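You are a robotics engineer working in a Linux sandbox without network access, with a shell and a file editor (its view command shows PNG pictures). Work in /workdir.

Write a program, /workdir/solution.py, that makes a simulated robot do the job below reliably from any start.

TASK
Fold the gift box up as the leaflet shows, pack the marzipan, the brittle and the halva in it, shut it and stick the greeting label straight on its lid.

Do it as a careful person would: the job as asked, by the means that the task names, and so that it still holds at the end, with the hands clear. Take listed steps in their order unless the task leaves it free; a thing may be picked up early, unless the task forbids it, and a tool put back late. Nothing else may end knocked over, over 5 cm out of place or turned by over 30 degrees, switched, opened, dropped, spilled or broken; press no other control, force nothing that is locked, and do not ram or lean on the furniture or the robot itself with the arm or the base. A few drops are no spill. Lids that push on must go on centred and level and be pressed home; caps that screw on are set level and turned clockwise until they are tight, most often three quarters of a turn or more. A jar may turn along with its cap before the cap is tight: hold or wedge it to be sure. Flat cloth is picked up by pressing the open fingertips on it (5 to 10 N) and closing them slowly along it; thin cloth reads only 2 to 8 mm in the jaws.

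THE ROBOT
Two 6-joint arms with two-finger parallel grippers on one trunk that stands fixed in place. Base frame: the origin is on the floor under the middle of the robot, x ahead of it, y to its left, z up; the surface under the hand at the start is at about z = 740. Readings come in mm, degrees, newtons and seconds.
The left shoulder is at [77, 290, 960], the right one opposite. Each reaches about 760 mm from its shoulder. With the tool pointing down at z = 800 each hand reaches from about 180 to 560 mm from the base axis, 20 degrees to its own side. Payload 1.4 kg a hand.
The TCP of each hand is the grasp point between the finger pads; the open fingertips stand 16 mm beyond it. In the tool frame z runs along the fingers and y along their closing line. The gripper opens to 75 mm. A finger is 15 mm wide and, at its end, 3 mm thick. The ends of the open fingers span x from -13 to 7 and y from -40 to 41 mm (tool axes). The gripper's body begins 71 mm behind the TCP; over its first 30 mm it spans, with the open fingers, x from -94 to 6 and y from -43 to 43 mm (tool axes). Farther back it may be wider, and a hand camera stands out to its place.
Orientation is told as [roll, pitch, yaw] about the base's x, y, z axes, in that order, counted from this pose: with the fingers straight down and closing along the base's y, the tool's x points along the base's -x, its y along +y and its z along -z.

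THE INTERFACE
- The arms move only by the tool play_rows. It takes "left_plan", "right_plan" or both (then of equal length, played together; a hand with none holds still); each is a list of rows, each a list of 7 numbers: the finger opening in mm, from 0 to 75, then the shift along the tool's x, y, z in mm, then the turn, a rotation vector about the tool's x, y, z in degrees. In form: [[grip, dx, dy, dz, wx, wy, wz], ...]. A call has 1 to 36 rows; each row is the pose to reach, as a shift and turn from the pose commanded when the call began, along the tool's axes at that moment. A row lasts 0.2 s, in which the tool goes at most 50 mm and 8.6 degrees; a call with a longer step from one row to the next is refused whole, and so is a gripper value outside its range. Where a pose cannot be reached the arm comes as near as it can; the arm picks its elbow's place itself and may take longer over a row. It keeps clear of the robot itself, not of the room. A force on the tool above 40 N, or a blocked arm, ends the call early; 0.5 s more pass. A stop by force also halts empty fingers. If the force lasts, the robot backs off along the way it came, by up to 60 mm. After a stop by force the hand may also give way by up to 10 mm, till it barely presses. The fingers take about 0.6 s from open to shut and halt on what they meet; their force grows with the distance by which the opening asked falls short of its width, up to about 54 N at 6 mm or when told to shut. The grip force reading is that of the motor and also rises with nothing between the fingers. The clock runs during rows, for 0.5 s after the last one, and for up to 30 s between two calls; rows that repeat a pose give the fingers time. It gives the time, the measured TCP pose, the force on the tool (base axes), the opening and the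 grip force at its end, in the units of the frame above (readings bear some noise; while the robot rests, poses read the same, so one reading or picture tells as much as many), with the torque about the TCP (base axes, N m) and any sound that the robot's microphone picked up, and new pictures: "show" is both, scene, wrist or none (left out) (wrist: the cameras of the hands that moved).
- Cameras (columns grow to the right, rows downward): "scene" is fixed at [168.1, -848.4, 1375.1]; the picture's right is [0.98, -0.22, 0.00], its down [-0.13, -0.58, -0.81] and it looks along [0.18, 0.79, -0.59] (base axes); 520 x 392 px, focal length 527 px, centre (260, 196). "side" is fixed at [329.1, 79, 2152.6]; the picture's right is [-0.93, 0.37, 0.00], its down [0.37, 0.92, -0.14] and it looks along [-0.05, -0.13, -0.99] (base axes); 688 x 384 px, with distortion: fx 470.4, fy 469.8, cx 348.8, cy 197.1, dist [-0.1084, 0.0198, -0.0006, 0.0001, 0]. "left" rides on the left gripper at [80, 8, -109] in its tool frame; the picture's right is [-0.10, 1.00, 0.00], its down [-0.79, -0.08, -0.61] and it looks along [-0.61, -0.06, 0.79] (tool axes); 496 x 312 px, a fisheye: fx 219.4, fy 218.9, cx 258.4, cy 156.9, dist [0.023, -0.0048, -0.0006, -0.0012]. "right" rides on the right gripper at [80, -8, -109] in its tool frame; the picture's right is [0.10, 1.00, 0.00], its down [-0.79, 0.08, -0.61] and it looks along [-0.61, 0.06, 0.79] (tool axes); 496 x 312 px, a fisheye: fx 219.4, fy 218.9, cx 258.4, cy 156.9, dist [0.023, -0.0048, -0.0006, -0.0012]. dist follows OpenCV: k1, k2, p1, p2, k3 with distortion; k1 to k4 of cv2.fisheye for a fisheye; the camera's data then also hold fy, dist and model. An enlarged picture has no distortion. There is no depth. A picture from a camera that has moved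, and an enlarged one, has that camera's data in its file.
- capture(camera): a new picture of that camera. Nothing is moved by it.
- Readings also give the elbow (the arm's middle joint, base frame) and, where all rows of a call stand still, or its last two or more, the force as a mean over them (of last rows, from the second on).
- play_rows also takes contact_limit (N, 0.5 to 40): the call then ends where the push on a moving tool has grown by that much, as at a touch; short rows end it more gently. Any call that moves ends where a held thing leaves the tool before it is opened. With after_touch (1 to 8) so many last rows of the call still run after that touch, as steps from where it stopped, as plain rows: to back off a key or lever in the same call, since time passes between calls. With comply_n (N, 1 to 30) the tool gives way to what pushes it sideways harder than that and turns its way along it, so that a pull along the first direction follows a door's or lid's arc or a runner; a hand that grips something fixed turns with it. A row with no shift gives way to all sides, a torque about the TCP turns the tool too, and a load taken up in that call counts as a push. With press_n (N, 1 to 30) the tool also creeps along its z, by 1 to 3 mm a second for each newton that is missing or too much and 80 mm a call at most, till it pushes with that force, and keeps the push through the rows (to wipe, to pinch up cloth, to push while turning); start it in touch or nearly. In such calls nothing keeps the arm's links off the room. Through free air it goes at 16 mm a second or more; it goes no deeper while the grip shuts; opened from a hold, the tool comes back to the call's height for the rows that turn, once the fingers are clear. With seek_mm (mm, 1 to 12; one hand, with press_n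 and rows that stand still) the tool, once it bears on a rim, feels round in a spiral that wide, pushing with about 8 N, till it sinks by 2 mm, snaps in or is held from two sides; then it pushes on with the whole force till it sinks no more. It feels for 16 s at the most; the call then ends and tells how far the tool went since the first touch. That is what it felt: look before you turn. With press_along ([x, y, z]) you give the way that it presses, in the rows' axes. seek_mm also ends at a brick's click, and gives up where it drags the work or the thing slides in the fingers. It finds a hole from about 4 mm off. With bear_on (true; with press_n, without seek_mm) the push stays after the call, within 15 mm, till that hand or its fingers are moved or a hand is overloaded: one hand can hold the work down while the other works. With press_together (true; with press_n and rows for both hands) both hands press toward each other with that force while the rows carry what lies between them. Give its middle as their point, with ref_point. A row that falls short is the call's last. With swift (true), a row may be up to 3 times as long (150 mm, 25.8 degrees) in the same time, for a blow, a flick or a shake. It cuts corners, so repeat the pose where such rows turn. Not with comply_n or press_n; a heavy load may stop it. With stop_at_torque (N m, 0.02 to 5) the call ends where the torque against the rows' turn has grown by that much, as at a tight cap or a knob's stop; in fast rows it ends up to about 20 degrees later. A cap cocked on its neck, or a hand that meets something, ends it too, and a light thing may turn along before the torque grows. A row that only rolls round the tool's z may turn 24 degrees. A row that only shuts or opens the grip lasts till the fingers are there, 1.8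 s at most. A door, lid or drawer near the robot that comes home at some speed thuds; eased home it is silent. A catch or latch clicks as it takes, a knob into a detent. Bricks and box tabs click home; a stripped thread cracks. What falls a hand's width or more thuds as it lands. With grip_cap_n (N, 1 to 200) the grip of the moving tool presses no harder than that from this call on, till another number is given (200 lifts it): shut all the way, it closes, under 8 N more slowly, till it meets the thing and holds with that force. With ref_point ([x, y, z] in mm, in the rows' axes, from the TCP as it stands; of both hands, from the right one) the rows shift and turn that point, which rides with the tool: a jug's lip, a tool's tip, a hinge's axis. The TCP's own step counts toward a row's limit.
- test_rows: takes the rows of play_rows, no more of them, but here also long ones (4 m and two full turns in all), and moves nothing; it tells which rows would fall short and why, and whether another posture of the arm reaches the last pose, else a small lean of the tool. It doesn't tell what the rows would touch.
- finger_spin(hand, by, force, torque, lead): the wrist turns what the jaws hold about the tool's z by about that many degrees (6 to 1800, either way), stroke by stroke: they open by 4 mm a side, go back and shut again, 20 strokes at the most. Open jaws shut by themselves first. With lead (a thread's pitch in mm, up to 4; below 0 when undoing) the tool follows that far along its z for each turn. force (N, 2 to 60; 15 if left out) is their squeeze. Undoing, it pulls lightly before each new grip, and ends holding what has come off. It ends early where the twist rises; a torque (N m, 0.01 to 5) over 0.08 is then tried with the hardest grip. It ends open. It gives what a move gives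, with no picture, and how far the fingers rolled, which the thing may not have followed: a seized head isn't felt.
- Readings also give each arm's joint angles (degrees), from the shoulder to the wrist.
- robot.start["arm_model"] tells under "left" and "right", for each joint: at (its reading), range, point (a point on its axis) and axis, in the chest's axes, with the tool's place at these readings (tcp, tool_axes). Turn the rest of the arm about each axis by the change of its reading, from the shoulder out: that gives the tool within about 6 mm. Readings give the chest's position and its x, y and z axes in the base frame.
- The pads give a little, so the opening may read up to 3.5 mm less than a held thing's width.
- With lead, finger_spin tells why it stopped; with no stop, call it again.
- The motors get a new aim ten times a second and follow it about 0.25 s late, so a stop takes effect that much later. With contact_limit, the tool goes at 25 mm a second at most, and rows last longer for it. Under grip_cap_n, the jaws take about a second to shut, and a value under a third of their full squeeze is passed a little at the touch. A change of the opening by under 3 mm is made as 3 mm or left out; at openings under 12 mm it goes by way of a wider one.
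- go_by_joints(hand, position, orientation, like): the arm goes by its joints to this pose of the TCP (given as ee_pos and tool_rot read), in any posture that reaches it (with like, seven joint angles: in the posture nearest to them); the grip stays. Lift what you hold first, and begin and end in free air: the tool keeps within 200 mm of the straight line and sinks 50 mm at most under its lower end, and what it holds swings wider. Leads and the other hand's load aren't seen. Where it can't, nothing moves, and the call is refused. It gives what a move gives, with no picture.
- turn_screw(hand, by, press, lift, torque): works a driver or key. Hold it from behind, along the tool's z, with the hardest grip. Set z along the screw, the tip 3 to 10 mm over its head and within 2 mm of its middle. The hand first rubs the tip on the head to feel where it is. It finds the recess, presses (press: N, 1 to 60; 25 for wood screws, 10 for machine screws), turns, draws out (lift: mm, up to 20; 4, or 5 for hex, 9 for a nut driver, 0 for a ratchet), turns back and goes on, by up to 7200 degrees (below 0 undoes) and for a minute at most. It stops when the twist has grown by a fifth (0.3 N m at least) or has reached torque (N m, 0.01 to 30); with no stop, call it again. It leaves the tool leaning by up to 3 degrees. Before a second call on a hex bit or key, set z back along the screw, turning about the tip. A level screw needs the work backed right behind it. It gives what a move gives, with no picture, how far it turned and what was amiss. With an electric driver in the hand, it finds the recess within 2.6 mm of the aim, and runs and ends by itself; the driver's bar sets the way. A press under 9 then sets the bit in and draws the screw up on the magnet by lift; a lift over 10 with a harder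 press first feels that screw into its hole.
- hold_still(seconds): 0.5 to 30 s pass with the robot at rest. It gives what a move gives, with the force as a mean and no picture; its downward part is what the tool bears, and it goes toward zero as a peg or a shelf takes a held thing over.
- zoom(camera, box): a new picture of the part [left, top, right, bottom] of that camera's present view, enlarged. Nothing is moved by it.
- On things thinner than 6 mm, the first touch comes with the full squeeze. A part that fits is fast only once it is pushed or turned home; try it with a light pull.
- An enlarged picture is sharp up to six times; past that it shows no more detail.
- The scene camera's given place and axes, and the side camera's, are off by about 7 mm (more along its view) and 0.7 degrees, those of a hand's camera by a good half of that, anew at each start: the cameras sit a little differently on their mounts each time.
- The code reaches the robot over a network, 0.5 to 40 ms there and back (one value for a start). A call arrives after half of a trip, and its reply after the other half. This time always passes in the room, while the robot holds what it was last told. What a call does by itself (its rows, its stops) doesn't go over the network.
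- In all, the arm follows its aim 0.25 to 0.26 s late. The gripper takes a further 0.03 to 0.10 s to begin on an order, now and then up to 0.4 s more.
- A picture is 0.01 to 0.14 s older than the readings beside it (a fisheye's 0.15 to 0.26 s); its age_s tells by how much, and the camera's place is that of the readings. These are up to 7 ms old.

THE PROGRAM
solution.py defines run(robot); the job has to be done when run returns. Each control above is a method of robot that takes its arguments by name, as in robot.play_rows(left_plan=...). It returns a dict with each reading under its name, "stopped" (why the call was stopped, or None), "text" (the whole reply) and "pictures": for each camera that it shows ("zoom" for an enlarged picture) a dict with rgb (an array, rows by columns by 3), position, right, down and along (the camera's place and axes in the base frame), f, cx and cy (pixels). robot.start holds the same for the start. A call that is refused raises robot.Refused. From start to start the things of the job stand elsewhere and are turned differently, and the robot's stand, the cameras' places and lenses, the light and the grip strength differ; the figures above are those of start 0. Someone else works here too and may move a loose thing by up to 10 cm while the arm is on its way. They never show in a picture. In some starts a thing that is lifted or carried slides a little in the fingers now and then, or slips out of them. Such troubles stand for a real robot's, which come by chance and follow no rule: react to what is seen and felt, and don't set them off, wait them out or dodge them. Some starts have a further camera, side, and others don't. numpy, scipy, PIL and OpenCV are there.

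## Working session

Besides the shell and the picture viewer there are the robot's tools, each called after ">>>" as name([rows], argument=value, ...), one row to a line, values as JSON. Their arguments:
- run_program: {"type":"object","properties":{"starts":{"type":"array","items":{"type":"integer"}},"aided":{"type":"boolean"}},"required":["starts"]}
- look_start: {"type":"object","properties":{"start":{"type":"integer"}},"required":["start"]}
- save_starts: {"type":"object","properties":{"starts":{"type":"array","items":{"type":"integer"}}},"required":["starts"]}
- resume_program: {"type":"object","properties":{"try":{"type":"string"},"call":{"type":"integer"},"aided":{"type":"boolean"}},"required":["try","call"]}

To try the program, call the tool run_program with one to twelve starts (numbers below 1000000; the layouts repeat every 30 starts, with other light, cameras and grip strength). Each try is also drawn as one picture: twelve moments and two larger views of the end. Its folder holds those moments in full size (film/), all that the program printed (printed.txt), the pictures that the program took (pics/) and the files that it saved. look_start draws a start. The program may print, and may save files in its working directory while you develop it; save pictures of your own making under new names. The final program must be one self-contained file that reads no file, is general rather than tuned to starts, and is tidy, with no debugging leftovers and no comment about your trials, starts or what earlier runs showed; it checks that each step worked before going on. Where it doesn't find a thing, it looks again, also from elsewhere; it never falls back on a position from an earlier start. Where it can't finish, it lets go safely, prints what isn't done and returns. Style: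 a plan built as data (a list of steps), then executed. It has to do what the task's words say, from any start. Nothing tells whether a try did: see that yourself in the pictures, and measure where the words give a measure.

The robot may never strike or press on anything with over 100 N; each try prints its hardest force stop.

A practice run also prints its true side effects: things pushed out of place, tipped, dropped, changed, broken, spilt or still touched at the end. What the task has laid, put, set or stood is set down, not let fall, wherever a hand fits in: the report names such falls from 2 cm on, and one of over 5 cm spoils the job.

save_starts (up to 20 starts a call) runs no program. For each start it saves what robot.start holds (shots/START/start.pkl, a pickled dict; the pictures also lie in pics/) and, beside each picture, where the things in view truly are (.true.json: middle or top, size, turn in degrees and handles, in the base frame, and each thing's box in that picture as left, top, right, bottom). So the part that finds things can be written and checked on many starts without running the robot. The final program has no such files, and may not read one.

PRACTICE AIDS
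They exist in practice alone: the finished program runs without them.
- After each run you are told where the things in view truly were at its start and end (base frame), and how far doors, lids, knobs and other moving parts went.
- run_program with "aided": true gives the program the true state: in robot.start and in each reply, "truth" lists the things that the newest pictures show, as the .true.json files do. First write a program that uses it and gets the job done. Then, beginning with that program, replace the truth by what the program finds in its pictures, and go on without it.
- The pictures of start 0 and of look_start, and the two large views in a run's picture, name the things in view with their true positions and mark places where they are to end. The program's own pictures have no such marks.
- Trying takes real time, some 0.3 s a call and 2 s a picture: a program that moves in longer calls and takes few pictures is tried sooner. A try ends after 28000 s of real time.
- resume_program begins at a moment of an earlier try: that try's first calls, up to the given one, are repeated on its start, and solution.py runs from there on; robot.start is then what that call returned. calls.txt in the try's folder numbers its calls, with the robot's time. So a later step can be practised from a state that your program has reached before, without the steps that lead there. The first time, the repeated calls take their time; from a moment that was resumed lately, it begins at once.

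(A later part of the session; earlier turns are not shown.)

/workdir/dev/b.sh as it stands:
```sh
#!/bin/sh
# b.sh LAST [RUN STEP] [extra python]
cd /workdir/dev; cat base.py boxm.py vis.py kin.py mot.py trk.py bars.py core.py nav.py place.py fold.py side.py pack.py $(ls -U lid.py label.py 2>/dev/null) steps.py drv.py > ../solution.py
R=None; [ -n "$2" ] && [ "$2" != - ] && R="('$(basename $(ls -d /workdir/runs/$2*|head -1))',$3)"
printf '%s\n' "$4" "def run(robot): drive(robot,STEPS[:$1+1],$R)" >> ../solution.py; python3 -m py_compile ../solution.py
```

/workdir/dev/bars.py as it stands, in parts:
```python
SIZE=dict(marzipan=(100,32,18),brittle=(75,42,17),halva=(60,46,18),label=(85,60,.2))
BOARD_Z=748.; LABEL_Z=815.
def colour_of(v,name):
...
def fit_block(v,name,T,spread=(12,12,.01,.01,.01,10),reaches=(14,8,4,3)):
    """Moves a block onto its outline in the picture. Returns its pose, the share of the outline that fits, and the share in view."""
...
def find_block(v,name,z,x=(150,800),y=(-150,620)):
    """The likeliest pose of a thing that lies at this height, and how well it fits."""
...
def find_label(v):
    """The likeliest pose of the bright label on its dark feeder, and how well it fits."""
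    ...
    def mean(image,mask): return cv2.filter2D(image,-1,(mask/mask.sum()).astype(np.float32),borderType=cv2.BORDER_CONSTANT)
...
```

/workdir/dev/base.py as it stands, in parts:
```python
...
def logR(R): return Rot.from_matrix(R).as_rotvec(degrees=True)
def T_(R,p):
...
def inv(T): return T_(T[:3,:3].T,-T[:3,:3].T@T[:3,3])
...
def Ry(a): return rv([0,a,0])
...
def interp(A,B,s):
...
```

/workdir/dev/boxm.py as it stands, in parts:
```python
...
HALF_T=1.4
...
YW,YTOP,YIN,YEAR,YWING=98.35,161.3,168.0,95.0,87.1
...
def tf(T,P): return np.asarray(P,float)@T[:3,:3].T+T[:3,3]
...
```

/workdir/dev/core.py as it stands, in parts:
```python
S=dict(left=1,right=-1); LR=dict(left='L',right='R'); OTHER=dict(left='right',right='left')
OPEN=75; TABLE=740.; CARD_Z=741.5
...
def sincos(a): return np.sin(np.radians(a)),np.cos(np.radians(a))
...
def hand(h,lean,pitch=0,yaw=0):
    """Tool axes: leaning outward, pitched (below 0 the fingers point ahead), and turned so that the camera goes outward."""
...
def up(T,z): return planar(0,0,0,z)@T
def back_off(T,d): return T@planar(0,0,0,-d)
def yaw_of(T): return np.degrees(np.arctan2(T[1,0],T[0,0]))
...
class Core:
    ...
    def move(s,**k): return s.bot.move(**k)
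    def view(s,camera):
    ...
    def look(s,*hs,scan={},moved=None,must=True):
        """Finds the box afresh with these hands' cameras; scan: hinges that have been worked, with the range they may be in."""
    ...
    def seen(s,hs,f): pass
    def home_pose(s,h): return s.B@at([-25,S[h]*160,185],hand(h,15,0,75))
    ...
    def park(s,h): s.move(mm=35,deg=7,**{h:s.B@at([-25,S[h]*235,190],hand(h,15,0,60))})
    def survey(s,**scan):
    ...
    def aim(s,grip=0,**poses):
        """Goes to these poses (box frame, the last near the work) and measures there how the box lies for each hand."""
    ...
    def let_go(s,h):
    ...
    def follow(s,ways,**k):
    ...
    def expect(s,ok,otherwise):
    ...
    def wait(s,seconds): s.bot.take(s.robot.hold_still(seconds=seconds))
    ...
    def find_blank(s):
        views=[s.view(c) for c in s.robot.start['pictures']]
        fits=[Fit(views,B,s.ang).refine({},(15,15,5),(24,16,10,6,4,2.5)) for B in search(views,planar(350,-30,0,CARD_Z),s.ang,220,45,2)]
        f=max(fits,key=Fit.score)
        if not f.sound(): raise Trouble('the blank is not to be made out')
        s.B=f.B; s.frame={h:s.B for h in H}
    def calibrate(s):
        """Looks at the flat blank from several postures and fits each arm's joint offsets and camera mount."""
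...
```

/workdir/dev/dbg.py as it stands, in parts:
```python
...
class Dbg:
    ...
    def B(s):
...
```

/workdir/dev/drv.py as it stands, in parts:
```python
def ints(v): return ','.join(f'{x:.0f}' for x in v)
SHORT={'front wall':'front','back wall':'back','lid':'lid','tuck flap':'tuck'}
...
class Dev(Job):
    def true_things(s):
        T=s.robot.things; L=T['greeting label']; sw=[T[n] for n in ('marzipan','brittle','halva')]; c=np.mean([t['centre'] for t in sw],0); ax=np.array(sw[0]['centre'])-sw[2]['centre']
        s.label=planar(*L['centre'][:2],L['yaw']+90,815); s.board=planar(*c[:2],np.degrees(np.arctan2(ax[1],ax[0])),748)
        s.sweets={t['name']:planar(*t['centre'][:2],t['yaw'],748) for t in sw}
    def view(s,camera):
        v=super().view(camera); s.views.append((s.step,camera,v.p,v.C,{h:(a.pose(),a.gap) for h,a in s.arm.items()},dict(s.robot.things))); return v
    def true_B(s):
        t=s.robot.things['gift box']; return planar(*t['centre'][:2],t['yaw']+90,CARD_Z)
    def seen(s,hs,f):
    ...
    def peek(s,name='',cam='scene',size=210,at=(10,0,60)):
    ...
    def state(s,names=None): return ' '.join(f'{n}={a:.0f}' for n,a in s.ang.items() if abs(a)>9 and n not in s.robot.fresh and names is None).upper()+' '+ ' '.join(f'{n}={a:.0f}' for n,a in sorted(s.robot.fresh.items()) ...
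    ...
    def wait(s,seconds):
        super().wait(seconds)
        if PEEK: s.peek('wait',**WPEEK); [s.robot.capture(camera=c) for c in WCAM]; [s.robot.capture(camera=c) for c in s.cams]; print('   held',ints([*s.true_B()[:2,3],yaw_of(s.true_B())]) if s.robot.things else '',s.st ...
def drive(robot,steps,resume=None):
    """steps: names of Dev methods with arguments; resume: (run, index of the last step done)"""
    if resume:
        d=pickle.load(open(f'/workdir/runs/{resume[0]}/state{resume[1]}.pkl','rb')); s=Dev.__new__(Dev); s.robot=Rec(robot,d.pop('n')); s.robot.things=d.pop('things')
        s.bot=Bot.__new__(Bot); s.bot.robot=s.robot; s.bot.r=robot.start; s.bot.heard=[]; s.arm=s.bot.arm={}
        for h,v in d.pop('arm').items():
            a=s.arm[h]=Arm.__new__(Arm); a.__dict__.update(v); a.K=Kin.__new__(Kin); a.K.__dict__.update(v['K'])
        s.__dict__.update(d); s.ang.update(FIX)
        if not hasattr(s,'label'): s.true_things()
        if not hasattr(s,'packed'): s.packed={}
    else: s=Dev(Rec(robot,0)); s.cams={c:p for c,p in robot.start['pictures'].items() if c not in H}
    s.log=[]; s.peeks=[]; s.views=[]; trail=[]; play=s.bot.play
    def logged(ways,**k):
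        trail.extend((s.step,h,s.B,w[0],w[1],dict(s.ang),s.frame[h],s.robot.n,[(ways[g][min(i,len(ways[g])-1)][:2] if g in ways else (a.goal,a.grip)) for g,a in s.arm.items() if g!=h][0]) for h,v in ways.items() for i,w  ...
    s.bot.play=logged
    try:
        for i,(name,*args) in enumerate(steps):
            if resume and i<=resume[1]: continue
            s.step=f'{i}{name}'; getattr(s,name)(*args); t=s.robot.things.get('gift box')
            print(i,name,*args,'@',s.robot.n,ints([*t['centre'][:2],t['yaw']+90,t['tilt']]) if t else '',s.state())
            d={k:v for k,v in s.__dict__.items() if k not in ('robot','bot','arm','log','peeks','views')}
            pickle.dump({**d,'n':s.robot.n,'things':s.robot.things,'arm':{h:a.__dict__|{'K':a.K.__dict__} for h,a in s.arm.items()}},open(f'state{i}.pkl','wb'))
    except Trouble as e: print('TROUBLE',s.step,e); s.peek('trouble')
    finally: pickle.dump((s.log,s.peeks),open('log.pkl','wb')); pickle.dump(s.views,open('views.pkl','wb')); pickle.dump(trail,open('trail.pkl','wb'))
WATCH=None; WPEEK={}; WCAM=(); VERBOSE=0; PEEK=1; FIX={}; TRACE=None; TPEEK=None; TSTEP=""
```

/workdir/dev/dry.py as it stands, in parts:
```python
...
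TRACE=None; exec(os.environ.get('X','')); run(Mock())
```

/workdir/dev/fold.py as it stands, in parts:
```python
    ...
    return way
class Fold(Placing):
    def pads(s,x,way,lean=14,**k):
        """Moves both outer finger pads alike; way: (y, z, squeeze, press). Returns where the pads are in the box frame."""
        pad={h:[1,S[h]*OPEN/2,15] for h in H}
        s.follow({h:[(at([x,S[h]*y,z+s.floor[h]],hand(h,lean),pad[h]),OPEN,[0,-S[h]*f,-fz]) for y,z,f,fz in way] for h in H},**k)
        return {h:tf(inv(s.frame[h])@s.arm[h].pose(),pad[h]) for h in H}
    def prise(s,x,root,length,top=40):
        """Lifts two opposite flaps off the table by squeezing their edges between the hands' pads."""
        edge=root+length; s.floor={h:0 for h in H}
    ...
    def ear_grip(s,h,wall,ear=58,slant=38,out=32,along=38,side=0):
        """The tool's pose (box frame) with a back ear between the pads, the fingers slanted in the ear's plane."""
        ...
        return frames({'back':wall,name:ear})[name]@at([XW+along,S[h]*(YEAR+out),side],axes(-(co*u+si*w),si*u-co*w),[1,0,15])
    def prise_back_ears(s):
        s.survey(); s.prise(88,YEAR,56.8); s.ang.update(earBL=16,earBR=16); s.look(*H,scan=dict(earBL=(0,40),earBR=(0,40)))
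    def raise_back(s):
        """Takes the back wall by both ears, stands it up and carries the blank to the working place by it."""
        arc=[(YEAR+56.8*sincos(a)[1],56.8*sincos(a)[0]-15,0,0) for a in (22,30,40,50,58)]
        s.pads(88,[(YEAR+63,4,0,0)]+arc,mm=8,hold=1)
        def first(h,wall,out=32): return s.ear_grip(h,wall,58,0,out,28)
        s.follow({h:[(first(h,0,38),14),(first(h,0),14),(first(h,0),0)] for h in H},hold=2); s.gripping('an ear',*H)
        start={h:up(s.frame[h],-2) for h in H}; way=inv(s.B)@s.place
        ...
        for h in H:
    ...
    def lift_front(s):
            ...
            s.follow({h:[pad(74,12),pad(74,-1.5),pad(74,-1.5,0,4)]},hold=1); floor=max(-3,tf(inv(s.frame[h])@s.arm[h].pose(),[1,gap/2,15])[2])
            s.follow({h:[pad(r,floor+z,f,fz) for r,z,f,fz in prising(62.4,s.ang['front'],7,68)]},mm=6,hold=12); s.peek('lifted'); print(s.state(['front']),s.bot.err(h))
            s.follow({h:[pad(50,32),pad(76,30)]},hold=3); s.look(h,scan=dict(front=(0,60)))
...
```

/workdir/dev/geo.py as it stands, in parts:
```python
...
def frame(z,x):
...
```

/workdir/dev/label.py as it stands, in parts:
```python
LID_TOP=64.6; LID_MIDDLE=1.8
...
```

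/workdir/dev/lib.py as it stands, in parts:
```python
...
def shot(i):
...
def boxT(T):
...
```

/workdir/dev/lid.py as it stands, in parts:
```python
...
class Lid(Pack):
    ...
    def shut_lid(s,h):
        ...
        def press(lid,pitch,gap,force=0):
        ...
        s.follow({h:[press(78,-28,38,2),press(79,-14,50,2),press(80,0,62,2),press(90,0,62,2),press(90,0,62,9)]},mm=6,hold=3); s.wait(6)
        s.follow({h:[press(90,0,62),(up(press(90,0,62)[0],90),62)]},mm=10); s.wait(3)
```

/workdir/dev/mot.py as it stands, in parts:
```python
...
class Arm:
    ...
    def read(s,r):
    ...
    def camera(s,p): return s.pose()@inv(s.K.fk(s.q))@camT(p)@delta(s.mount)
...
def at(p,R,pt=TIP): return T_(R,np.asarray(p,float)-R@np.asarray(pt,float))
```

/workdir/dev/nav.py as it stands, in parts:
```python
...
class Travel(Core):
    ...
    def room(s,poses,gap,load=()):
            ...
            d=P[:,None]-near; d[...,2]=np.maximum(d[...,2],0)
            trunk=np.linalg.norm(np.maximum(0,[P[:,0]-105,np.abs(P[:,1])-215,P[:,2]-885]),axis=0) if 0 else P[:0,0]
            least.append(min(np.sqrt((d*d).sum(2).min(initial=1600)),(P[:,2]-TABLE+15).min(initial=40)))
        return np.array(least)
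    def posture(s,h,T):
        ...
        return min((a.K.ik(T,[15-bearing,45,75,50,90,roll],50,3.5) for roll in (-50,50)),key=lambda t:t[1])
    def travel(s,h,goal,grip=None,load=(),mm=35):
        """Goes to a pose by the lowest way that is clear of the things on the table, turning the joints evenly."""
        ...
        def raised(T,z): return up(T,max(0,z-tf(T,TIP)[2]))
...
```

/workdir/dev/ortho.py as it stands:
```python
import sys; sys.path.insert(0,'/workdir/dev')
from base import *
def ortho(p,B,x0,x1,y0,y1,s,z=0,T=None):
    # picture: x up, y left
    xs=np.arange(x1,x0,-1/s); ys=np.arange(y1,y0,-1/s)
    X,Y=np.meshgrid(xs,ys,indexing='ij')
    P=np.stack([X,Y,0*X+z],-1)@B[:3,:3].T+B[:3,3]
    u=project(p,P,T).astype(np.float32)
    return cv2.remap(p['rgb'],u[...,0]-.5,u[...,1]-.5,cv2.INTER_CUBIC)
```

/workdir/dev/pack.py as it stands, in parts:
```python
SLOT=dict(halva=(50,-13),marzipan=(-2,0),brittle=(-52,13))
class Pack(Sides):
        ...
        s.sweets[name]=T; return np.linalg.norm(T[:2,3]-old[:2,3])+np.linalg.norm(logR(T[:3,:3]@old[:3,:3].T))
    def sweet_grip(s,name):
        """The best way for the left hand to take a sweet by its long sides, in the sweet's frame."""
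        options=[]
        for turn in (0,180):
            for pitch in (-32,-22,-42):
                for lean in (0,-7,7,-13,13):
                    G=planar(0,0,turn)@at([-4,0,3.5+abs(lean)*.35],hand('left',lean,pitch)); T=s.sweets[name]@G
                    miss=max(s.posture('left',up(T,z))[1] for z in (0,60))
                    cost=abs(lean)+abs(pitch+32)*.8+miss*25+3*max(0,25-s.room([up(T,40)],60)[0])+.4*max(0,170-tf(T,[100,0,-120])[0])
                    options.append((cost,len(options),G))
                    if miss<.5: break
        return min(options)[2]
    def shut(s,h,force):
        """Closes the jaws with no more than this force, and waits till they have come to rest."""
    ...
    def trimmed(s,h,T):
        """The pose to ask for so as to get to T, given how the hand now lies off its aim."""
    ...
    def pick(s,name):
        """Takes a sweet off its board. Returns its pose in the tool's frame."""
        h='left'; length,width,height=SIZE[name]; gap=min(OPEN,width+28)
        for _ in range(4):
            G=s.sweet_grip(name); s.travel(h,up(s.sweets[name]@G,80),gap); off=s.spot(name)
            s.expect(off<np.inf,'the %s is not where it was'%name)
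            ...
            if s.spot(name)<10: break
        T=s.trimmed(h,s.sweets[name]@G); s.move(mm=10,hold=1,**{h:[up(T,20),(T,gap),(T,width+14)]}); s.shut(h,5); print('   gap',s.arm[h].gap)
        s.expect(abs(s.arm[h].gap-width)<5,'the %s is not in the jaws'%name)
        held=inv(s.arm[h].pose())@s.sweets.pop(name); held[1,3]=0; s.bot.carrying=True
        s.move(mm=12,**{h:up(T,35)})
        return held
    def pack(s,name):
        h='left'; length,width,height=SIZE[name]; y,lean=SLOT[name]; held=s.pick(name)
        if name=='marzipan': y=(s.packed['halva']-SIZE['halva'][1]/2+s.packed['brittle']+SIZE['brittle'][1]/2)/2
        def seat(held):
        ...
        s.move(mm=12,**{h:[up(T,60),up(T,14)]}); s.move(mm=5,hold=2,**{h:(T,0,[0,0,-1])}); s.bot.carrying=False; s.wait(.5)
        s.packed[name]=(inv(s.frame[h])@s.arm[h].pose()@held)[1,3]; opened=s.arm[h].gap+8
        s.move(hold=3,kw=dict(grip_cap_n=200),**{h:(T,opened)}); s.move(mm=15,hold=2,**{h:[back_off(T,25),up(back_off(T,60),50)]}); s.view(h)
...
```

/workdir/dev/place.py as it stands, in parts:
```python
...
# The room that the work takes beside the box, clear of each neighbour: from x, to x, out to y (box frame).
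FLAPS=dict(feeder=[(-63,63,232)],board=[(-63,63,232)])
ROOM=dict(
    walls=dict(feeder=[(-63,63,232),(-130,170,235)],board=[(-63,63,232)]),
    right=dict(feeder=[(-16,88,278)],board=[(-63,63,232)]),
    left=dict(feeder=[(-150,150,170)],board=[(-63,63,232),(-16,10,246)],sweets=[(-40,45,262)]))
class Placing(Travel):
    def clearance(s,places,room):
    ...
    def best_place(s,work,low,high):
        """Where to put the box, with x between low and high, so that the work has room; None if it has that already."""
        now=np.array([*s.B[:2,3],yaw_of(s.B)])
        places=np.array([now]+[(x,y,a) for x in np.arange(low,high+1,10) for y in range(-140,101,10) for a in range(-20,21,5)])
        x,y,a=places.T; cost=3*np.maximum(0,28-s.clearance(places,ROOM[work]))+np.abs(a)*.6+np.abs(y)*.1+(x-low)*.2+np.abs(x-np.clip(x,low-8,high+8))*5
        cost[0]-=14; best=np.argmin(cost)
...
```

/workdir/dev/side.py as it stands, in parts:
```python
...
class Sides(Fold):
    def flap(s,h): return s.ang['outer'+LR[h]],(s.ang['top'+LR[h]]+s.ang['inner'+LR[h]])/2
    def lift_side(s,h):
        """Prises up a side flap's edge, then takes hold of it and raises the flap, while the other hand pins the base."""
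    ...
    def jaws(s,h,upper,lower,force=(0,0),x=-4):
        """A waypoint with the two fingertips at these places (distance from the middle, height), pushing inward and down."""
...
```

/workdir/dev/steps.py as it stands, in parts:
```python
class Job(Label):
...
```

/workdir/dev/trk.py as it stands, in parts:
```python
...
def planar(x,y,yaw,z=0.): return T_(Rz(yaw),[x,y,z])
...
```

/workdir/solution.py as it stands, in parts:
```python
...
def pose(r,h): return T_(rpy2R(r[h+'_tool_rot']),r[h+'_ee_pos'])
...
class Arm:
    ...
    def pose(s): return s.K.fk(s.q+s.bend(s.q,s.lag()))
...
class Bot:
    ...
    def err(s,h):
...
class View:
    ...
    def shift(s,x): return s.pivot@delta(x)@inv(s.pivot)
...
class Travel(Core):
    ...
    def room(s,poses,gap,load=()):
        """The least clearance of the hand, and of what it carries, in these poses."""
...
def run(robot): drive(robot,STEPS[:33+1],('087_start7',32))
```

```bash
cd /workdir; python3 - <<'E'
open('dev/label.py','w').write('''LID_TOP=64.6; LID_MIDDLE=1.8; PINCHED=11
class Label(Lid):
    def label_grip(s):
        """How the right hand can both take the label and lay it: the tool's pose at the pinched spot, with the label straight ahead."""
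        def cost(G):
            take=s.label@planar(PINCHED-42.5,0,0)@T_(Ry(45),[0,0,0])@G; lay=s.B@T_(Ry(34),[-30,0,70])@G
            return sum(s.posture('right',T)[1] for T in (take,back_off(take,50),lay,up(lay,60)))
        options=[(side,lean,at([0,0,0],Ry(-90)@hand('right',lean,0,side))) for side in (90,-90) for lean in range(-20,41,10)]
        return min(options,key=lambda o:10*cost(o[2])+abs(o[1])*.1+(o[0]<0))[2]
    def spot_label(s):
        """Looks for the label with the right hand's camera. Returns how far it is from where it was last seen."""
        v=s.view('right'); old=s.label; T,share,shown=fit_block(v,'label',old,(12,12,5,.01,.01,10))
        if share*shown<.6:
            T,share=find_label(v)
            if share<.5: return np.inf
        print('   label',f'{share:.2f} {shown:.2f}',ints(T[:3,3]-old[:3,3]))
        s.label=T; return np.linalg.norm(T[:2,3]-old[:2,3])+abs(yaw_of(inv(old)@T))
    def take_label(s):
        """Pinches the end of the label that stands over the feeder's edge, and peels it off."""
        h='right'; gap=36; s.let_go('left'); s.park('left')
        def pinch(x=0,z=0): return s.label@T_(Ry(45),[PINCHED-41+x,0,z])@s.pinch
        for _ in range(4):
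            s.pinch=s.label_grip(); s.travel(h,back_off(pinch(0,15),70),gap); off=s.spot_label()
            s.expect(off<np.inf,'the label is not where it was')
            if off>40: continue
            s.move(mm=15,hold=2,**{h:back_off(pinch(),35)})
            if s.spot_label()<10: break
        s.move(mm=10,hold=2,**{h:s.trimmed(h,pinch())}); s.shut(h,25); s.wait(1)
        s.move(mm=8,hold=2,**{h:[pinch(-6,8),pinch(-25,25),pinch(-45,75)]})
    def stick_label(s):
        """Holds the label over the lid till the left hand's camera sees it straight, lays it down from its far end and pins it."""
        h='right'; free=85-PINCHED; end=np.array([LID_MIDDLE+42.5,0,LID_TOP])
        def held(tilt,slope,rise=0):
            si,co=sincos(slope); return T_(Ry(tilt),end+[-free*co*(1-((tilt-slope)/170)**2),0,rise+free*si])@s.pinch
        tilt=next((a for a in (28,33,38) if s.in_reach(h,s.frame[h]@held(a,0))),44); F=s.frame[h]; print('   tilt',tilt)
        s.travel(h,F@held(tilt,tilt,45),0,[np.array([(0,0,90.)])])
        s.travel('left',s.frame['left']@back_off(at([20,5,95],hand('left',32,0,90)),65),0)
        for _ in range(5):
            s.move(mm=10,hold=2,**{h:F@held(tilt,tilt,16)}); s.look('left')
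            L,share,shown=fit_block(s.view('left'),'label',s.frame['left']@at(end+[0,0,12],Ry(tilt+4),[42.5,0,0]),(8,8,6,4,6,5),(22,14,8,4,3))
            L=inv(s.frame['left'])@L; tip=tf(L,[42.5,0,0]); turn=np.degrees(np.arctan2(-L[0,1],L[1,1]))
            print(f'   {share:.2f} {shown:.2f}',tip-end,logR(L[:3,:3]),s.label_truth())
            s.expect(share*shown>.45,'the label is not in the jaws')
            if np.linalg.norm(tip-end-[0,0,12])<2.5 and abs(turn)<1: break
            F=F@planar(*end[:2],0,end[2]+12)@inv(planar(*tip[:2],turn,tip[2]))
        s.move(mm=5,hold=2,**{h:[F@held(tilt,a) for a in np.linspace(tilt,9,5)]})
        P=at([18,8,LID_TOP],hand('left',35,0,90)); s.follow({'left':[(up(P,25),0),(P,0),(P,0,[0,0,-7])]},hold=3); s.holding={'left'}
        T=held(tilt,9); s.move(hold=4,kw=dict(grip_cap_n=200),**{h:(F@T,12)})
        s.move(mm=5,**{h:(F@planar(-28,0,0)@T,12)}); s.move(mm=20,**{h:(F@planar(-40,-30,0,50)@T,12)}); s.travel(h,s.home_pose(h),OPEN)
    def smooth_label(s):
        """Presses the label on all along its length."""
        way=[]; s.holding=set()
        for x in np.linspace(36,-36,6):
            P=at([LID_MIDDLE+x,0,LID_TOP],hand('left',20,0,90)); way+=[(up(P,10),0),(P,0),(P,0,[0,0,-8]),(P,0,[0,0,-8]),(P,0),(up(P,10),0)]
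        s.follow({'left':[(up(inv(s.frame['left'])@s.arm['left'].goal,10),0)]+way+[(up(P,60),0)]}); s.survey()
''')
p='dev/nav.py'; t=open(p).read()
t=t.replace("            trunk=np.linalg.norm(np.maximum(0,[P[:,0]-105,np.abs(P[:,1])-215,P[:,2]-885]),axis=0) if 0 else P[:0,0]\n","")
t=t.replace("    def travel(","""    def in_reach(s,h,T):
        D=inv(s.arm[h].cmd)@T
        return 'every row is in reach' in s.robot.test_rows(**{h+'_plan':[[0.,*map(float,D[:3,3]),*map(float,logR(D[:3,:3]))]]})['text']
    def travel(""")
t+='''LOOKOUTS=dict(left=[(400,310,910),(400,430,900),(400,200,900),(530,330,890),(290,330,900)],right=[(430,-400,960),(430,-300,960),(430,-480,960),(500,-400,930),(350,-400,960)])
class Finding(Travel):
    def find_things(s):
        """Looks over the table from one place after another till it has seen the sweets and the label."""
        found={n:(None,0) for n in SIZE}
        for k in range(5):
            hs=[h for h in H if min(score for n,(_,score) in found.items() if (n=='label')==(h=='right'))<.65]
            if not hs: break
            s.move(mm=35,deg=7,hold=2,**{h:[(up(s.arm[h].goal,max(0,930-s.arm[h].goal[2,3])),OPEN),(at(LOOKOUTS[h][k],hand(h,0,-15,70)),OPEN)] for h in hs})
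            for h in hs:
                v=s.view(h)
                for n in ['label'] if h=='right' else SWEETS:
                    found[n]=max(found[n],find_label(v) if n=='label' else find_block(v,n,BOARD_Z,(150,800),(60,560)),key=lambda f:f[1])
            print('   found',*[f'{n}={score:.2f}' for n,(_,score) in found.items()])
        for n,(_,score) in found.items(): s.expect(score>.4,'the %s is not to be found'%n)
        s.label=found['label'][0]; s.sweets={n:found[n][0] for n in SWEETS}
        places=np.array([T[:2,3] for T in s.sweets.values()]); row=np.linalg.svd(places-places.mean(0))[2][0]
        s.board=planar(*places.mean(0),np.degrees(np.arctan2(row[1],row[0])),BOARD_Z); s.check_things()
'''
open(p,'w').write(t)
p='dev/bars.py'; t=open(p).read(); t=t.replace("BOARD_Z=748.;","SWEETS=('marzipan','brittle','halva')\nBOARD_Z=748.;"); open(p,'w').write(t)
p='dev/place.py'; t=open(p).read()
t=t.replace("class Placing(Travel)","class Placing(Finding)").replace("FLAPS=dict(feeder=[(-63,63,232)],board=[(-63,63,232)])\n","")
t=t.replace("ROOM=dict(\n","FLAT=[(-124,124,153),(-63,63,232),(124,240,142),(240,302,84)]\nROOM=dict(\n    flat=dict(feeder=FLAT+[(-20,170,235)],board=FLAT),\n    lid=dict(feeder=[(-130,130,150)],board=[(-63,63,100)],sweets=[(-63,63,150)]),\n")
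t=t.replace("x,y,a=places.T; cost=3*np.maximum(0,28-s.clearance(places,ROOM[work]))+np.abs(a)*.6+np.abs(y)*.1+","x,y,a=places.T; aside=np.abs(a-5)*2.5+np.abs(y+20)*.6 if work=='lid' else np.abs(a)*.6+np.abs(y)*.1\n        cost=3*np.maximum(0,28-s.clearance(places,ROOM[work]))+aside+")
t=t.replace("        now=np.array([*s.B[:2,3],yaw_of(s.B)])\n","        now=np.array([*s.B[:2,3],yaw_of(s.B)]); low=max(low,s.least_x); high=max(low,high)\n")
open(p,'w').write(t)
p='dev/core.py'; t=open(p).read()
t=t.replace("s.B=f.B; s.frame={h:s.B for h in H}\n    def calibrate","s.B=f.B; s.frame={h:s.B for h in H}; s.least_x=s.B[0,3]-65-.9*abs(yaw_of(s.B))\n    def calibrate")
open(p,'w').write(t)
p='dev/fold.py'; t=open(p).read()
t=t.replace("    def prise_back_ears(s):\n        s.survey(); ","""    def flat_place(s):
        \"\"\"The nearest place for the flat blank where both hands reach its back ears and have room there; None if it lies there.\"\"\"
        now=np.array([*s.B[:2,3],yaw_of(s.B)]); shifts=np.array([(x,y,a) for x in range(-120,41,10) for y in range(-120,121,10) for a in range(-30,31,5)])
        places=now+shifts; far=places[:,0]+300*sincos(places[:,2])[1]+65*np.abs(sincos(places[:,2])[0]); still=np.flatnonzero(~shifts.any(1))[0]
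        cost=np.linalg.norm(shifts*[1,1,3],axis=1)*.3+25*shifts.any(1)+4*np.maximum(0,14-s.clearance(places,ROOM['flat']))
        cost+=5*np.maximum(0,far-max(far[still],545))+5*np.maximum(0,s.least_x-20-places[:,0])
        for h in H:
            ear=places[:,:2]+np.c_[np.cross([0,0,1],np.c_[sincos(places[:,2])[::-1]+(0*far,)])[:,:2]]*S[h]*140+np.c_[sincos(places[:,2])[::-1]]*90
            cost+=5*np.maximum(0,np.linalg.norm(ear-[60,S[h]*300],axis=1)-EAR_REACH)
        best=np.argmin(cost)
        return None if best==still else planar(*places[best],CARD_Z)
    def drag_blank(s):
        \"\"\"Draws the flat blank, under the fingertips of both hands, to where its back wall can be raised.\"\"\"
        for _ in range(3):
            s.survey(); place=s.flat_place()
            if place is None: return
            print('   drag to',ints([*place[:2,3],yaw_of(place)]))
            pad={h:at([-20,S[h]*90,HALF_T],hand(h,12,-15)) for h in H}; way=inv(s.B)@place; s.aim(**{h:[up(pad[h],70),up(pad[h],25)] for h in H})
            def pull(h):
                d=(s.frame[h]@way@pad[h]-s.frame[h]@pad[h])[:3,3]; return d/max(10,np.linalg.norm(d))*3-[0,0,5]
            s.move(mm=8,hold=2,**{h:[(s.frame[h]@pad[h],0),(s.frame[h]@pad[h],0,[0,0,-5])] for h in H})
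            s.move(mm=200,deg=90,hold=2,**{h:[(s.frame[h]@interp(np.eye(4),way,t)@pad[h],0,pull(h)) for t in np.linspace(0,1,24)] for h in H})
            s.frame={h:s.frame[h]@way for h in H}; s.B=place; s.follow({h:[(pad[h],0),(up(pad[h],50),0)] for h in H})
    def prise_back_ears(s):
        """)
t=t.replace("        arc=[(YEAR+56.8*sincos(a)[1]","        s.place=s.best_place('walls',390,415); s.place=s.B if s.place is None else s.place; print('   to',ints([*s.place[:2,3],yaw_of(s.place)]))\n        arc=[(YEAR+56.8*sincos(a)[1]")
t=t.replace("class Fold(","EAR_REACH=490\nclass Fold(")
open(p,'w').write(t)
E
cat > /tmp/er.py <<'E'
exec(open('/workdir/dev/lib.py').read())
for f in 'core nav place fold'.split(): exec(open(f'/workdir/dev/{f}.py').read())
s=Fold.__new__(Fold); d,_=shot(7); s.arm={h:Arm(h,d,d['arm_model'][h]) for h in H}; s.ang={}
for i in range(30):
    d,T=shot(i); s.B=boxT(T); o=''
    for h in H:
        P=[at([88,S[h]*164,0],hand(h,14),[1,S[h]*37,15]),at([88,S[h]*164,90],hand(h,14),[1,S[h]*37,15]),s.ear_grip(h,0,58,0,32,28)]
        o+=f" r={np.linalg.norm(tf(s.B,[90,S[h]*140,0])[:2]-[60,S[h]*300]):.0f} "+','.join(f'{s.posture(h,s.B@G)[1]:.0f}' for G in P)
    L=T['greeting label']; sw=[T[n] for n in SWEETS]; c=np.mean([t['centre'] for t in sw],0); ax=np.array(sw[0]['centre'])-sw[2]['centre']
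    s.label=planar(*L['centre'][:2],L['yaw']+90,815); s.board=planar(*c[:2],np.degrees(np.arctan2(ax[1],ax[0])),748); s.sweets={t['name']:planar(*t['centre'][:2],t['yaw'],748) for t in sw}
    s.least_x=s.B[0,3]-65-.9*abs(yaw_of(s.B)); f=lambda P:'-' if P is None else ','.join(f'{v:.0f}' for v in (*P[:2,3],yaw_of(P)))
    cl=lambda w:f'({s.clearance(np.array([[*s.B[:2,3],yaw_of(s.B)]]),ROOM[w])[0]:.0f})'
    o+=' '+f(s.B)+cl('flat')
    for w,a in (('flat',0),('walls',(390,415)),('right',(370,420)),('left',(370,420)),('lid',(370,385))):
        P=s.flat_place() if w=='flat' else s.best_place(w,*a); s.B=s.B if P is None else P; o+=' > '+f(P)+cl(w)
    print(i,o)
E
python3 /tmp/er.py
```

```text
0  r=449 0,0,0 r=301 0,0,0 288,-128,-7(-16) > 288,-98,3(20) > 390,-90,5(23) > 400,-90,20(20) > 370,-110,0(31) > 370,-20,5(64)
1  r=462 0,0,0 r=419 0,0,0 379,-35,-3(70) > -(70) > 390,0,0(36) > -(36) > -(36) > 370,-20,5(99)
2  r=419 0,0,0 r=265 0,0,0 274,2,-28(4) > 264,-8,-28(18) > 390,-60,0(27) > 370,-20,15(29) > -(29) > 370,-20,5(94)
3  r=390 0,0,0 r=261 0,0,0 235,-115,-3(-21) > 235,-85,2(14) > 390,-70,0(25) > 420,-70,20(24) > 370,-90,0(35) > 370,-20,5(73)
4  r=573 6,8,7 r=349 0,0,0 397,-82,-30(8) > 317,-132,-10(14) > 390,-110,15(2) > 370,-140,-15(29) > 420,-140,10(25) > 370,-40,5(30)
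5  r=333 0,0,0 r=300 0,0,0 242,-21,-2(15) > -(15) > 410,10,-5(27) > 390,40,-20(30) > 370,-40,0(35) > 370,-20,5(99)
6  r=248 0,0,0 r=514 1,3,1 304,100,32(19) > 294,90,27(39) > 390,50,0(38) > 370,80,0(29) > -(35) > 370,-20,5(64)
7  r=416 0,0,0 r=350 0,0,0 317,-31,-7(17) > -(17) > 390,-20,0(32) > 370,10,0(33) > -(34) > 370,-20,5(99)
8  r=322 0,0,0 r=337 0,0,0 258,-9,4(19) > -(19) > 390,-100,0(37) > 370,-30,20(31) > -(31) > 370,-20,5(70)
9  r=390 0,0,0 r=376 0,0,0 295,-152,23(-30) > 275,-112,23(15) > 410,-50,-20(1) > 370,-110,-20(13) > 410,-90,-20(28) > 370,-20,5(29)
10  r=398 0,0,0 r=322 0,0,0 279,-105,3(26) > -(26) > 390,-130,10(27) > 410,-70,-20(28) > -(28) > 370,-20,5(43)
11  r=288 0,0,0 r=401 0,0,0 276,-7,21(24) > -(24) > 390,30,0(34) > 380,30,20(29) > 370,0,0(58) > 370,-20,5(70)
12  r=635 11,12,11 r=414 0,0,0 462,-98,-29(24) > 392,-58,-4(35) > -(35) > -(35) > -(35) > 371,-20,5(99)
13  r=371 0,0,0 r=393 0,0,0 299,-137,28(27) > -(27) > 390,-130,-10(28) > 370,-120,-20(29) > -(36) > 370,-70,5(33)
14  r=326 0,0,0 r=376 0,0,0 282,16,6(7) > 282,6,6(17) > 390,-80,0(30) > 370,-30,15(28) > -(28) > 370,-20,5(87)
15  r=446 0,0,0 r=355 0,0,0 315,-141,4(-14) > 305,-121,9(15) > 390,-110,5(12) > 370,-120,-20(19) > 370,-140,0(30) > 370,-20,5(38)
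16  r=497 0,0,0 r=372 0,0,0 360,-109,-8(-11) > 360,-89,-3(21) > 390,-80,0(27) > 370,-80,-10(31) > 370,-90,0(31) > 370,-20,5(76)
17  r=375 0,0,0 r=404 0,0,0 317,89,-8(4) > 307,79,-8(14) > 390,20,10(30) > 370,-20,-15(30) > 370,0,0(31) > 370,-20,5(72)
18  r=397 0,0,0 r=428 0,0,0 345,-86,18(34) > -(34) > 390,-20,0(32) > -(32) > -(25) > 370,-20,5(99)
19  r=304 0,0,0 r=357 0,0,0 258,31,4(43) > -(43) > 390,-20,0(21) > 370,10,20(29) > -(29) > 370,-20,5(99)
20  r=403 0,0,0 r=306 0,0,0 268,-120,2(22) > -(22) > 390,-140,0(30) > 370,-140,-20(32) > -(30) > 370,-30,5(30)
21  r=451 0,0,0 r=484 0,0,0 409,16,4(16) > -(16) > 390,0,0(34) > -(34) > -(30) > 370,-20,5(99)
22  r=437 0,0,0 r=413 0,0,0 341,-159,19(44) > -(44) > 390,-110,0(36) > -(34) > -(35) > 370,-20,5(58)
23  r=607 7,8,6 r=452 0,0,0 450,-157,-11(-6) > 390,-137,9(60) > -(60) > 375,-70,0(31) > -(31) > 375,-20,5(89)
24  r=474 0,0,0 r=350 0,0,0 348,-42,-16(-3) > 338,-62,-21(18) > 390,-70,5(29) > 370,-80,-10(29) > -(29) > 370,-20,5(93)
25  r=449 0,0,0 r=382 0,0,0 353,-28,-8(-2) > 343,-8,-8(17) > 390,20,0(29) > 370,20,0(32) > -(37) > 370,-20,5(97)
26  r=416 0,0,0 r=294 0,0,0 288,24,-26(27) > -(27) > 390,0,0(55) > 370,20,0(34) > 370,0,0(41) > 370,-20,5(99)
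27  r=358 0,0,0 r=394 0,0,0 310,-24,10(6) > 310,-34,10(16) > 390,-50,5(32) > 370,-10,10(33) > -(33) > 370,-20,5(90)
28  r=378 0,0,0 r=409 0,0,0 329,10,4(-10) > 319,30,9(21) > 390,50,15(36) > 370,0,-20(31) > 370,0,0(29) > 370,-20,5(40)
29  r=443 0,0,0 r=524 3,4,3 428,-21,17(47) > 408,-31,12(74) > -(99) > 370,0,0(75) > -(75) > 370,-20,5(99)
```

```bash
cd /workdir; cat > /tmp/sr.py <<'E'
exec(open('/workdir/dev/lib.py').read())
for f in 'core nav place fold'.split(): exec(open(f'/workdir/dev/{f}.py').read())
s=Fold.__new__(Fold); d,_=shot(7); s.arm={h:Arm(h,d,d['arm_model'][h]) for h in H}; s.ang={}
for i in range(30):
    d,T=shot(i)
    for n in SWEETS:
        t=T[n]; F=planar(*t['centre'][:2],t['yaw'],748); out=F[:2,3]-[60,300]; r=np.linalg.norm(out)
        if 230<r<500: continue
        o=[]
        for turn in (0,180):
            for pitch in (-32,-22,-42):
                for lean in (0,-7,7,-13,13):
                    G=F@planar(0,0,turn)@at([-4,0,3.5+abs(lean)*.35],hand('left',lean,pitch)); miss=max(s.posture('left',up(G,z))[1] for z in (0,60)); o.append((abs(lean)+abs(pitch+32)*.8+miss*25,round(miss,1),turn,pitch,lean,int(tf(G,[100,0,-120])[0])))
        k=max(range(4),key=lambda k:(F@planar(0,0,90*k))[:2,0]@out); E=F@planar(0,0,90*k); half=SIZE[n][k%2]/2
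        print(i,n[0],int(r),*min(o)[1:],*([] if min(o)[1]<.5 else ['hook',*[round(s.posture('left',E@at([half+28,0,6],hand('left',0,p)))[1],1) for p in (-35,-45)],'top',*[round(s.posture('left',E@at([-4,0,18],hand('left',0,p,y)))[1],1) for p,y in ((-35,0),(-45,0),(-35,90),(-45,90),(-55,90))]]),end=' | ')
E
python3 /tmp/sr.py
```

```text
0 m 195 0.0 0 -32 0 242 | 1 b 520 0.0 180 -32 0 517 | 1 h 596 0.0 180 -32 13 589 | 3 h 192 0.0 180 -32 0 226 | 5 m 202 0.0 180 -22 0 100 | 5 b 220 0.0 180 -32 0 150 | 7 m 526 0.0 180 -32 0 415 | 8 m 552 0.0 0 -32 13 570 | 9 h 216 0.0 0 -32 0 161 | 10 m 192 0.0 180 -32 0 137 | 12 h 510 0.0 180 -32 0 469 | 21 h 543 0.0 0 -32 0 516 | 23 h 522 0.0 180 -32 0 499 | 25 b 503 0.0 0 -32 0 405 | 25 h 546 0.0 0 -32 0 429 | 26 m 180 0.0 180 -32 0 228 | 28 h 549 0.0 0 -32 0 498 | 29 b 572 0.0 180 -32 7 570 | 29 h 649 3.4 180 -42 13 655 hook 5.5 1.9 top 0.5 0.0 0.0 0.0 0.0 | 
```

```bash
cd /workdir; python3 - <<'E'
p='dev/pack.py'; t=open(p).read()
t=t.replace("SLOT=dict(halva=(50,-13),marzipan=(-2,0),brittle=(-52,13))","SLOT=dict(marzipan=(56,-13),brittle=(-51,13),halva=(5,0))")
a=t.index("    def sweet_grip"); b=t.index("    def shut(")
t=t[:a]+'''    def sweet_grip(s,name):
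        """The best way for the left hand to take a sweet, in the sweet's frame, and the width between the jaws."""
        options=[]; length,width,_=SIZE[name]
        for turn in (0,180,90,270)[:4 if length<OPEN-12 else 2]:
            for pitch in (-32,-22,-42):
                for lean in (0,-7,7,-13,13):
                    G=planar(0,0,turn)@at([-4,0,3.5+abs(lean)*.35],hand('left',lean,pitch)); T=s.sweets[name]@G
                    miss=max(s.posture('left',up(T,z))[1] for z in (0,60))
                    cost=abs(lean)+abs(pitch+32)*.8+miss*25+3*max(0,25-s.room([up(T,40)],60)[0])+.4*max(0,170-tf(T,[100,0,-120])[0])+turn%180/2
                    options.append((cost,len(options),G,length if turn%180 else width))
                    if miss<.5: break
        return min(options)[2:]
'''+t[b:]
t=t.replace("""        h='left'; length,width,height=SIZE[name]; gap=min(OPEN,width+28)
        for _ in range(4):
            G=s.sweet_grip(name); s.travel""","""        h='left'
        for _ in range(4):
            G,width=s.sweet_grip(name); gap=min(OPEN,width+28); s.travel""")
t=t.replace("(T,width+14)]","(T,min(gap,width+14))]")
t=t.replace("""        held=inv(s.arm[h].pose())@s.sweets.pop(name); held[1,3]=0; s.bot.carrying=True
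        s.move(mm=12,**{h:up(T,35)})
        return held""","""        if width!=SIZE[name][1]:
            inward=np.r_[[60,300]-T[:2,3],0]; shift=T_(np.eye(3),inward*np.clip(1-510/np.linalg.norm(inward),0,.22)); s.sweets[name]=shift@s.sweets[name]
            s.move(mm=10,hold=2,**{h:[up(T,12),shift@up(T,12),shift@up(T,2)]}); s.release(h)
            return s.pick(name)
        held=inv(s.arm[h].pose())@s.sweets.pop(name); held[1,3]=0; s.bot.carrying=True
        s.move(mm=12,**{h:up(T,35)})
        return held
    def release(s,h):
        T=s.arm[h].goal; s.move(hold=3,kw=dict(grip_cap_n=200),**{h:(T,min(OPEN,s.arm[h].gap+8))}); s.move(mm=15,hold=2,**{h:[back_off(T,25),up(back_off(T,60),50)]})""")
t=t.replace("if name=='marzipan': y=(s.packed['halva']-SIZE['halva'][1]/2+s.packed['brittle']+SIZE['brittle'][1]/2)/2","if name=='halva': y=(s.packed['marzipan']-SIZE['marzipan'][1]/2+s.packed['brittle']+SIZE['brittle'][1]/2)/2")
a=t.index("; opened=s.arm[h].gap+8")
t=t[:a]+"; s.release(h); s.lies(name)\n"
open(p,'w').write(t)

p='dev/fold.py'; t=open(p).read()
t=t.replace("EAR_REACH=490","EAR_REACH=500").replace("+25*shifts.any(1)+4*np.maximum(0,14-s.clearance(places,ROOM['flat']))","+4*np.maximum(0,np.where(shifts.any(1),16,3)-s.clearance(places,ROOM['flat']))")
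t=t.replace("s.peek('lifted'); print(s.state(['front']),s.bot.err(h))","pass").replace("hold=12); pass","hold=12)")
open(p,'w').write(t)
p='dev/side.py'; t=open(p).read()
a=t.index("    def flap("); b=t.index("    def lift_side"); t=t[:a]+t[b:]; open(p,'w').write(t)
p='dev/lid.py'; t=open(p).read()
t=t.replace("(up(press(90,0,62)[0],90),62)]},mm=10); s.wait(3)","(up(press(90,0,62)[0],60),62)]},mm=10); s.let_go(OTHER[h])\n        s.ang.update(lid=90,tuck=90,wingL=90,wingR=90); s.survey(lid=(0,92)); s.expect(s.ang['lid']>84,'the lid is not shut')")
open(p,'w').write(t)
open('dev/steps.py','w').write('''class Job(Label): pass
STEPS=[('find_blank',),('calibrate',),('find_things',),('drag_blank',),('prise_back_ears',),('raise_back',),('crease_back',),('lift_front',),('crease_front',),
 ('crease_ear','right','F'),('crease_ear','right','B'),('crease_ear','left','F'),('crease_ear','left','B'),
 ('slide_box','right',370,420),('lift_side','right'),('hold_back_wall','left'),('roll_side','right'),('lock_side','right'),
 ('slide_box','left',370,420),('hold_side_wall','right'),('lift_side','left'),('roll_side','left'),('lock_side','left'),
 ('slide_box','lid',372,385),('park','right'),('pack','marzipan'),('pack','brittle'),('pack','halva'),
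 ('hold_tuck','left'),('crease_wing','right'),('hold_tuck','right'),('crease_wing','left'),('pin_box','left'),('fold_tuck','right'),('shut_lid','right'),
 ('take_label',),('stick_label',),('smooth_label',)]
''')
p='dev/drv.py'; t=open(p).read()
a=t.index("    def true_things"); b=t.index("    def view(")
t=t[:a]+'''    def check_things(s):
        T=s.robot.things
        for n,P in {**s.sweets,'greeting label':s.label}.items():
            if n in T: print('   ',n[:4],ints([*(P[:2,3]-T[n]['centre'][:2]),(yaw_of(P)-T[n]['yaw']+45)%90-45]),end='')
        print()
    def rel(s,name,turn=0):
        t=s.robot.things.get(name)
        if not t: return ''
        D=inv(s.true_B())@planar(*t['centre'][:2],t['yaw']+turn,t['centre'][2]); return ints([*D[:3,3],yaw_of(D),t['tilt']])
    def label_truth(s): return s.rel('greeting label',90)
    def lies(s,name): s.view('left'); print('   lies',s.rel(name),round(s.packed[name]))
'''+t[b:]
t=t.replace("t=s.robot.things['gift box']; return planar","t=s.robot.things.get('gift box')\n        if not t: return s.B\n        return planar")
t=t.replace("        if not hasattr(s,'label'): s.true_things()\n        if not hasattr(s,'packed'): s.packed={}\n","")
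t=t.replace("def ints(v)","""_print=print; _log=[]
def print(*a,**k):
    if LOUD: _print(*a,**k)
    with open('log.txt','a') as f: _print(*a,**k,file=f)
LOUD=0
def ints(v)""")
t=t.replace("        if PEEK: s.peek('wait'","        if PEEK and seconds>=PEEK: s.peek('wait'")
t=t.replace("    except Trouble as e: print('TROUBLE',s.step,e); s.peek('trouble')","""        _print('DONE',s.step,s.robot.n,'label',s.label_truth(),*[s.rel(n) for n in SWEETS])
    except (Trouble,robot.Refused) as e: print('TROUBLE',s.step,e); _print('TROUBLE',s.step,s.robot.n,e); s.peek('trouble'); [s.view(h) for h in H]""")
t=t.replace("    s.log=[]; s.peeks=[]","    open('log.txt','w').close(); s.log=[]; s.peeks=[]").replace("PEEK=1; FIX","PEEK=3; FIX")
open(p,'w').write(t)
p='dev/dry.py'; t=open(p).read()
t=t.replace("TRACE=None;","Dev.in_reach=lambda *a:True; Dev.spot_label=lambda *a:0; LOUD=1; TRACE=None;"); open(p,'w').write(t)
E
dev/b.sh 37 - -; python3 - <<'E'
import ast,sys
t=open('/workdir/solution.py').read()
import subprocess
print(subprocess.run([sys.executable,'-m','pyflakes','/workdir/solution.py'],capture_output=True,text=True).stdout[:1500])
E
ls runs | tail -3
```

```text
087_start7
088_start7
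dry
```

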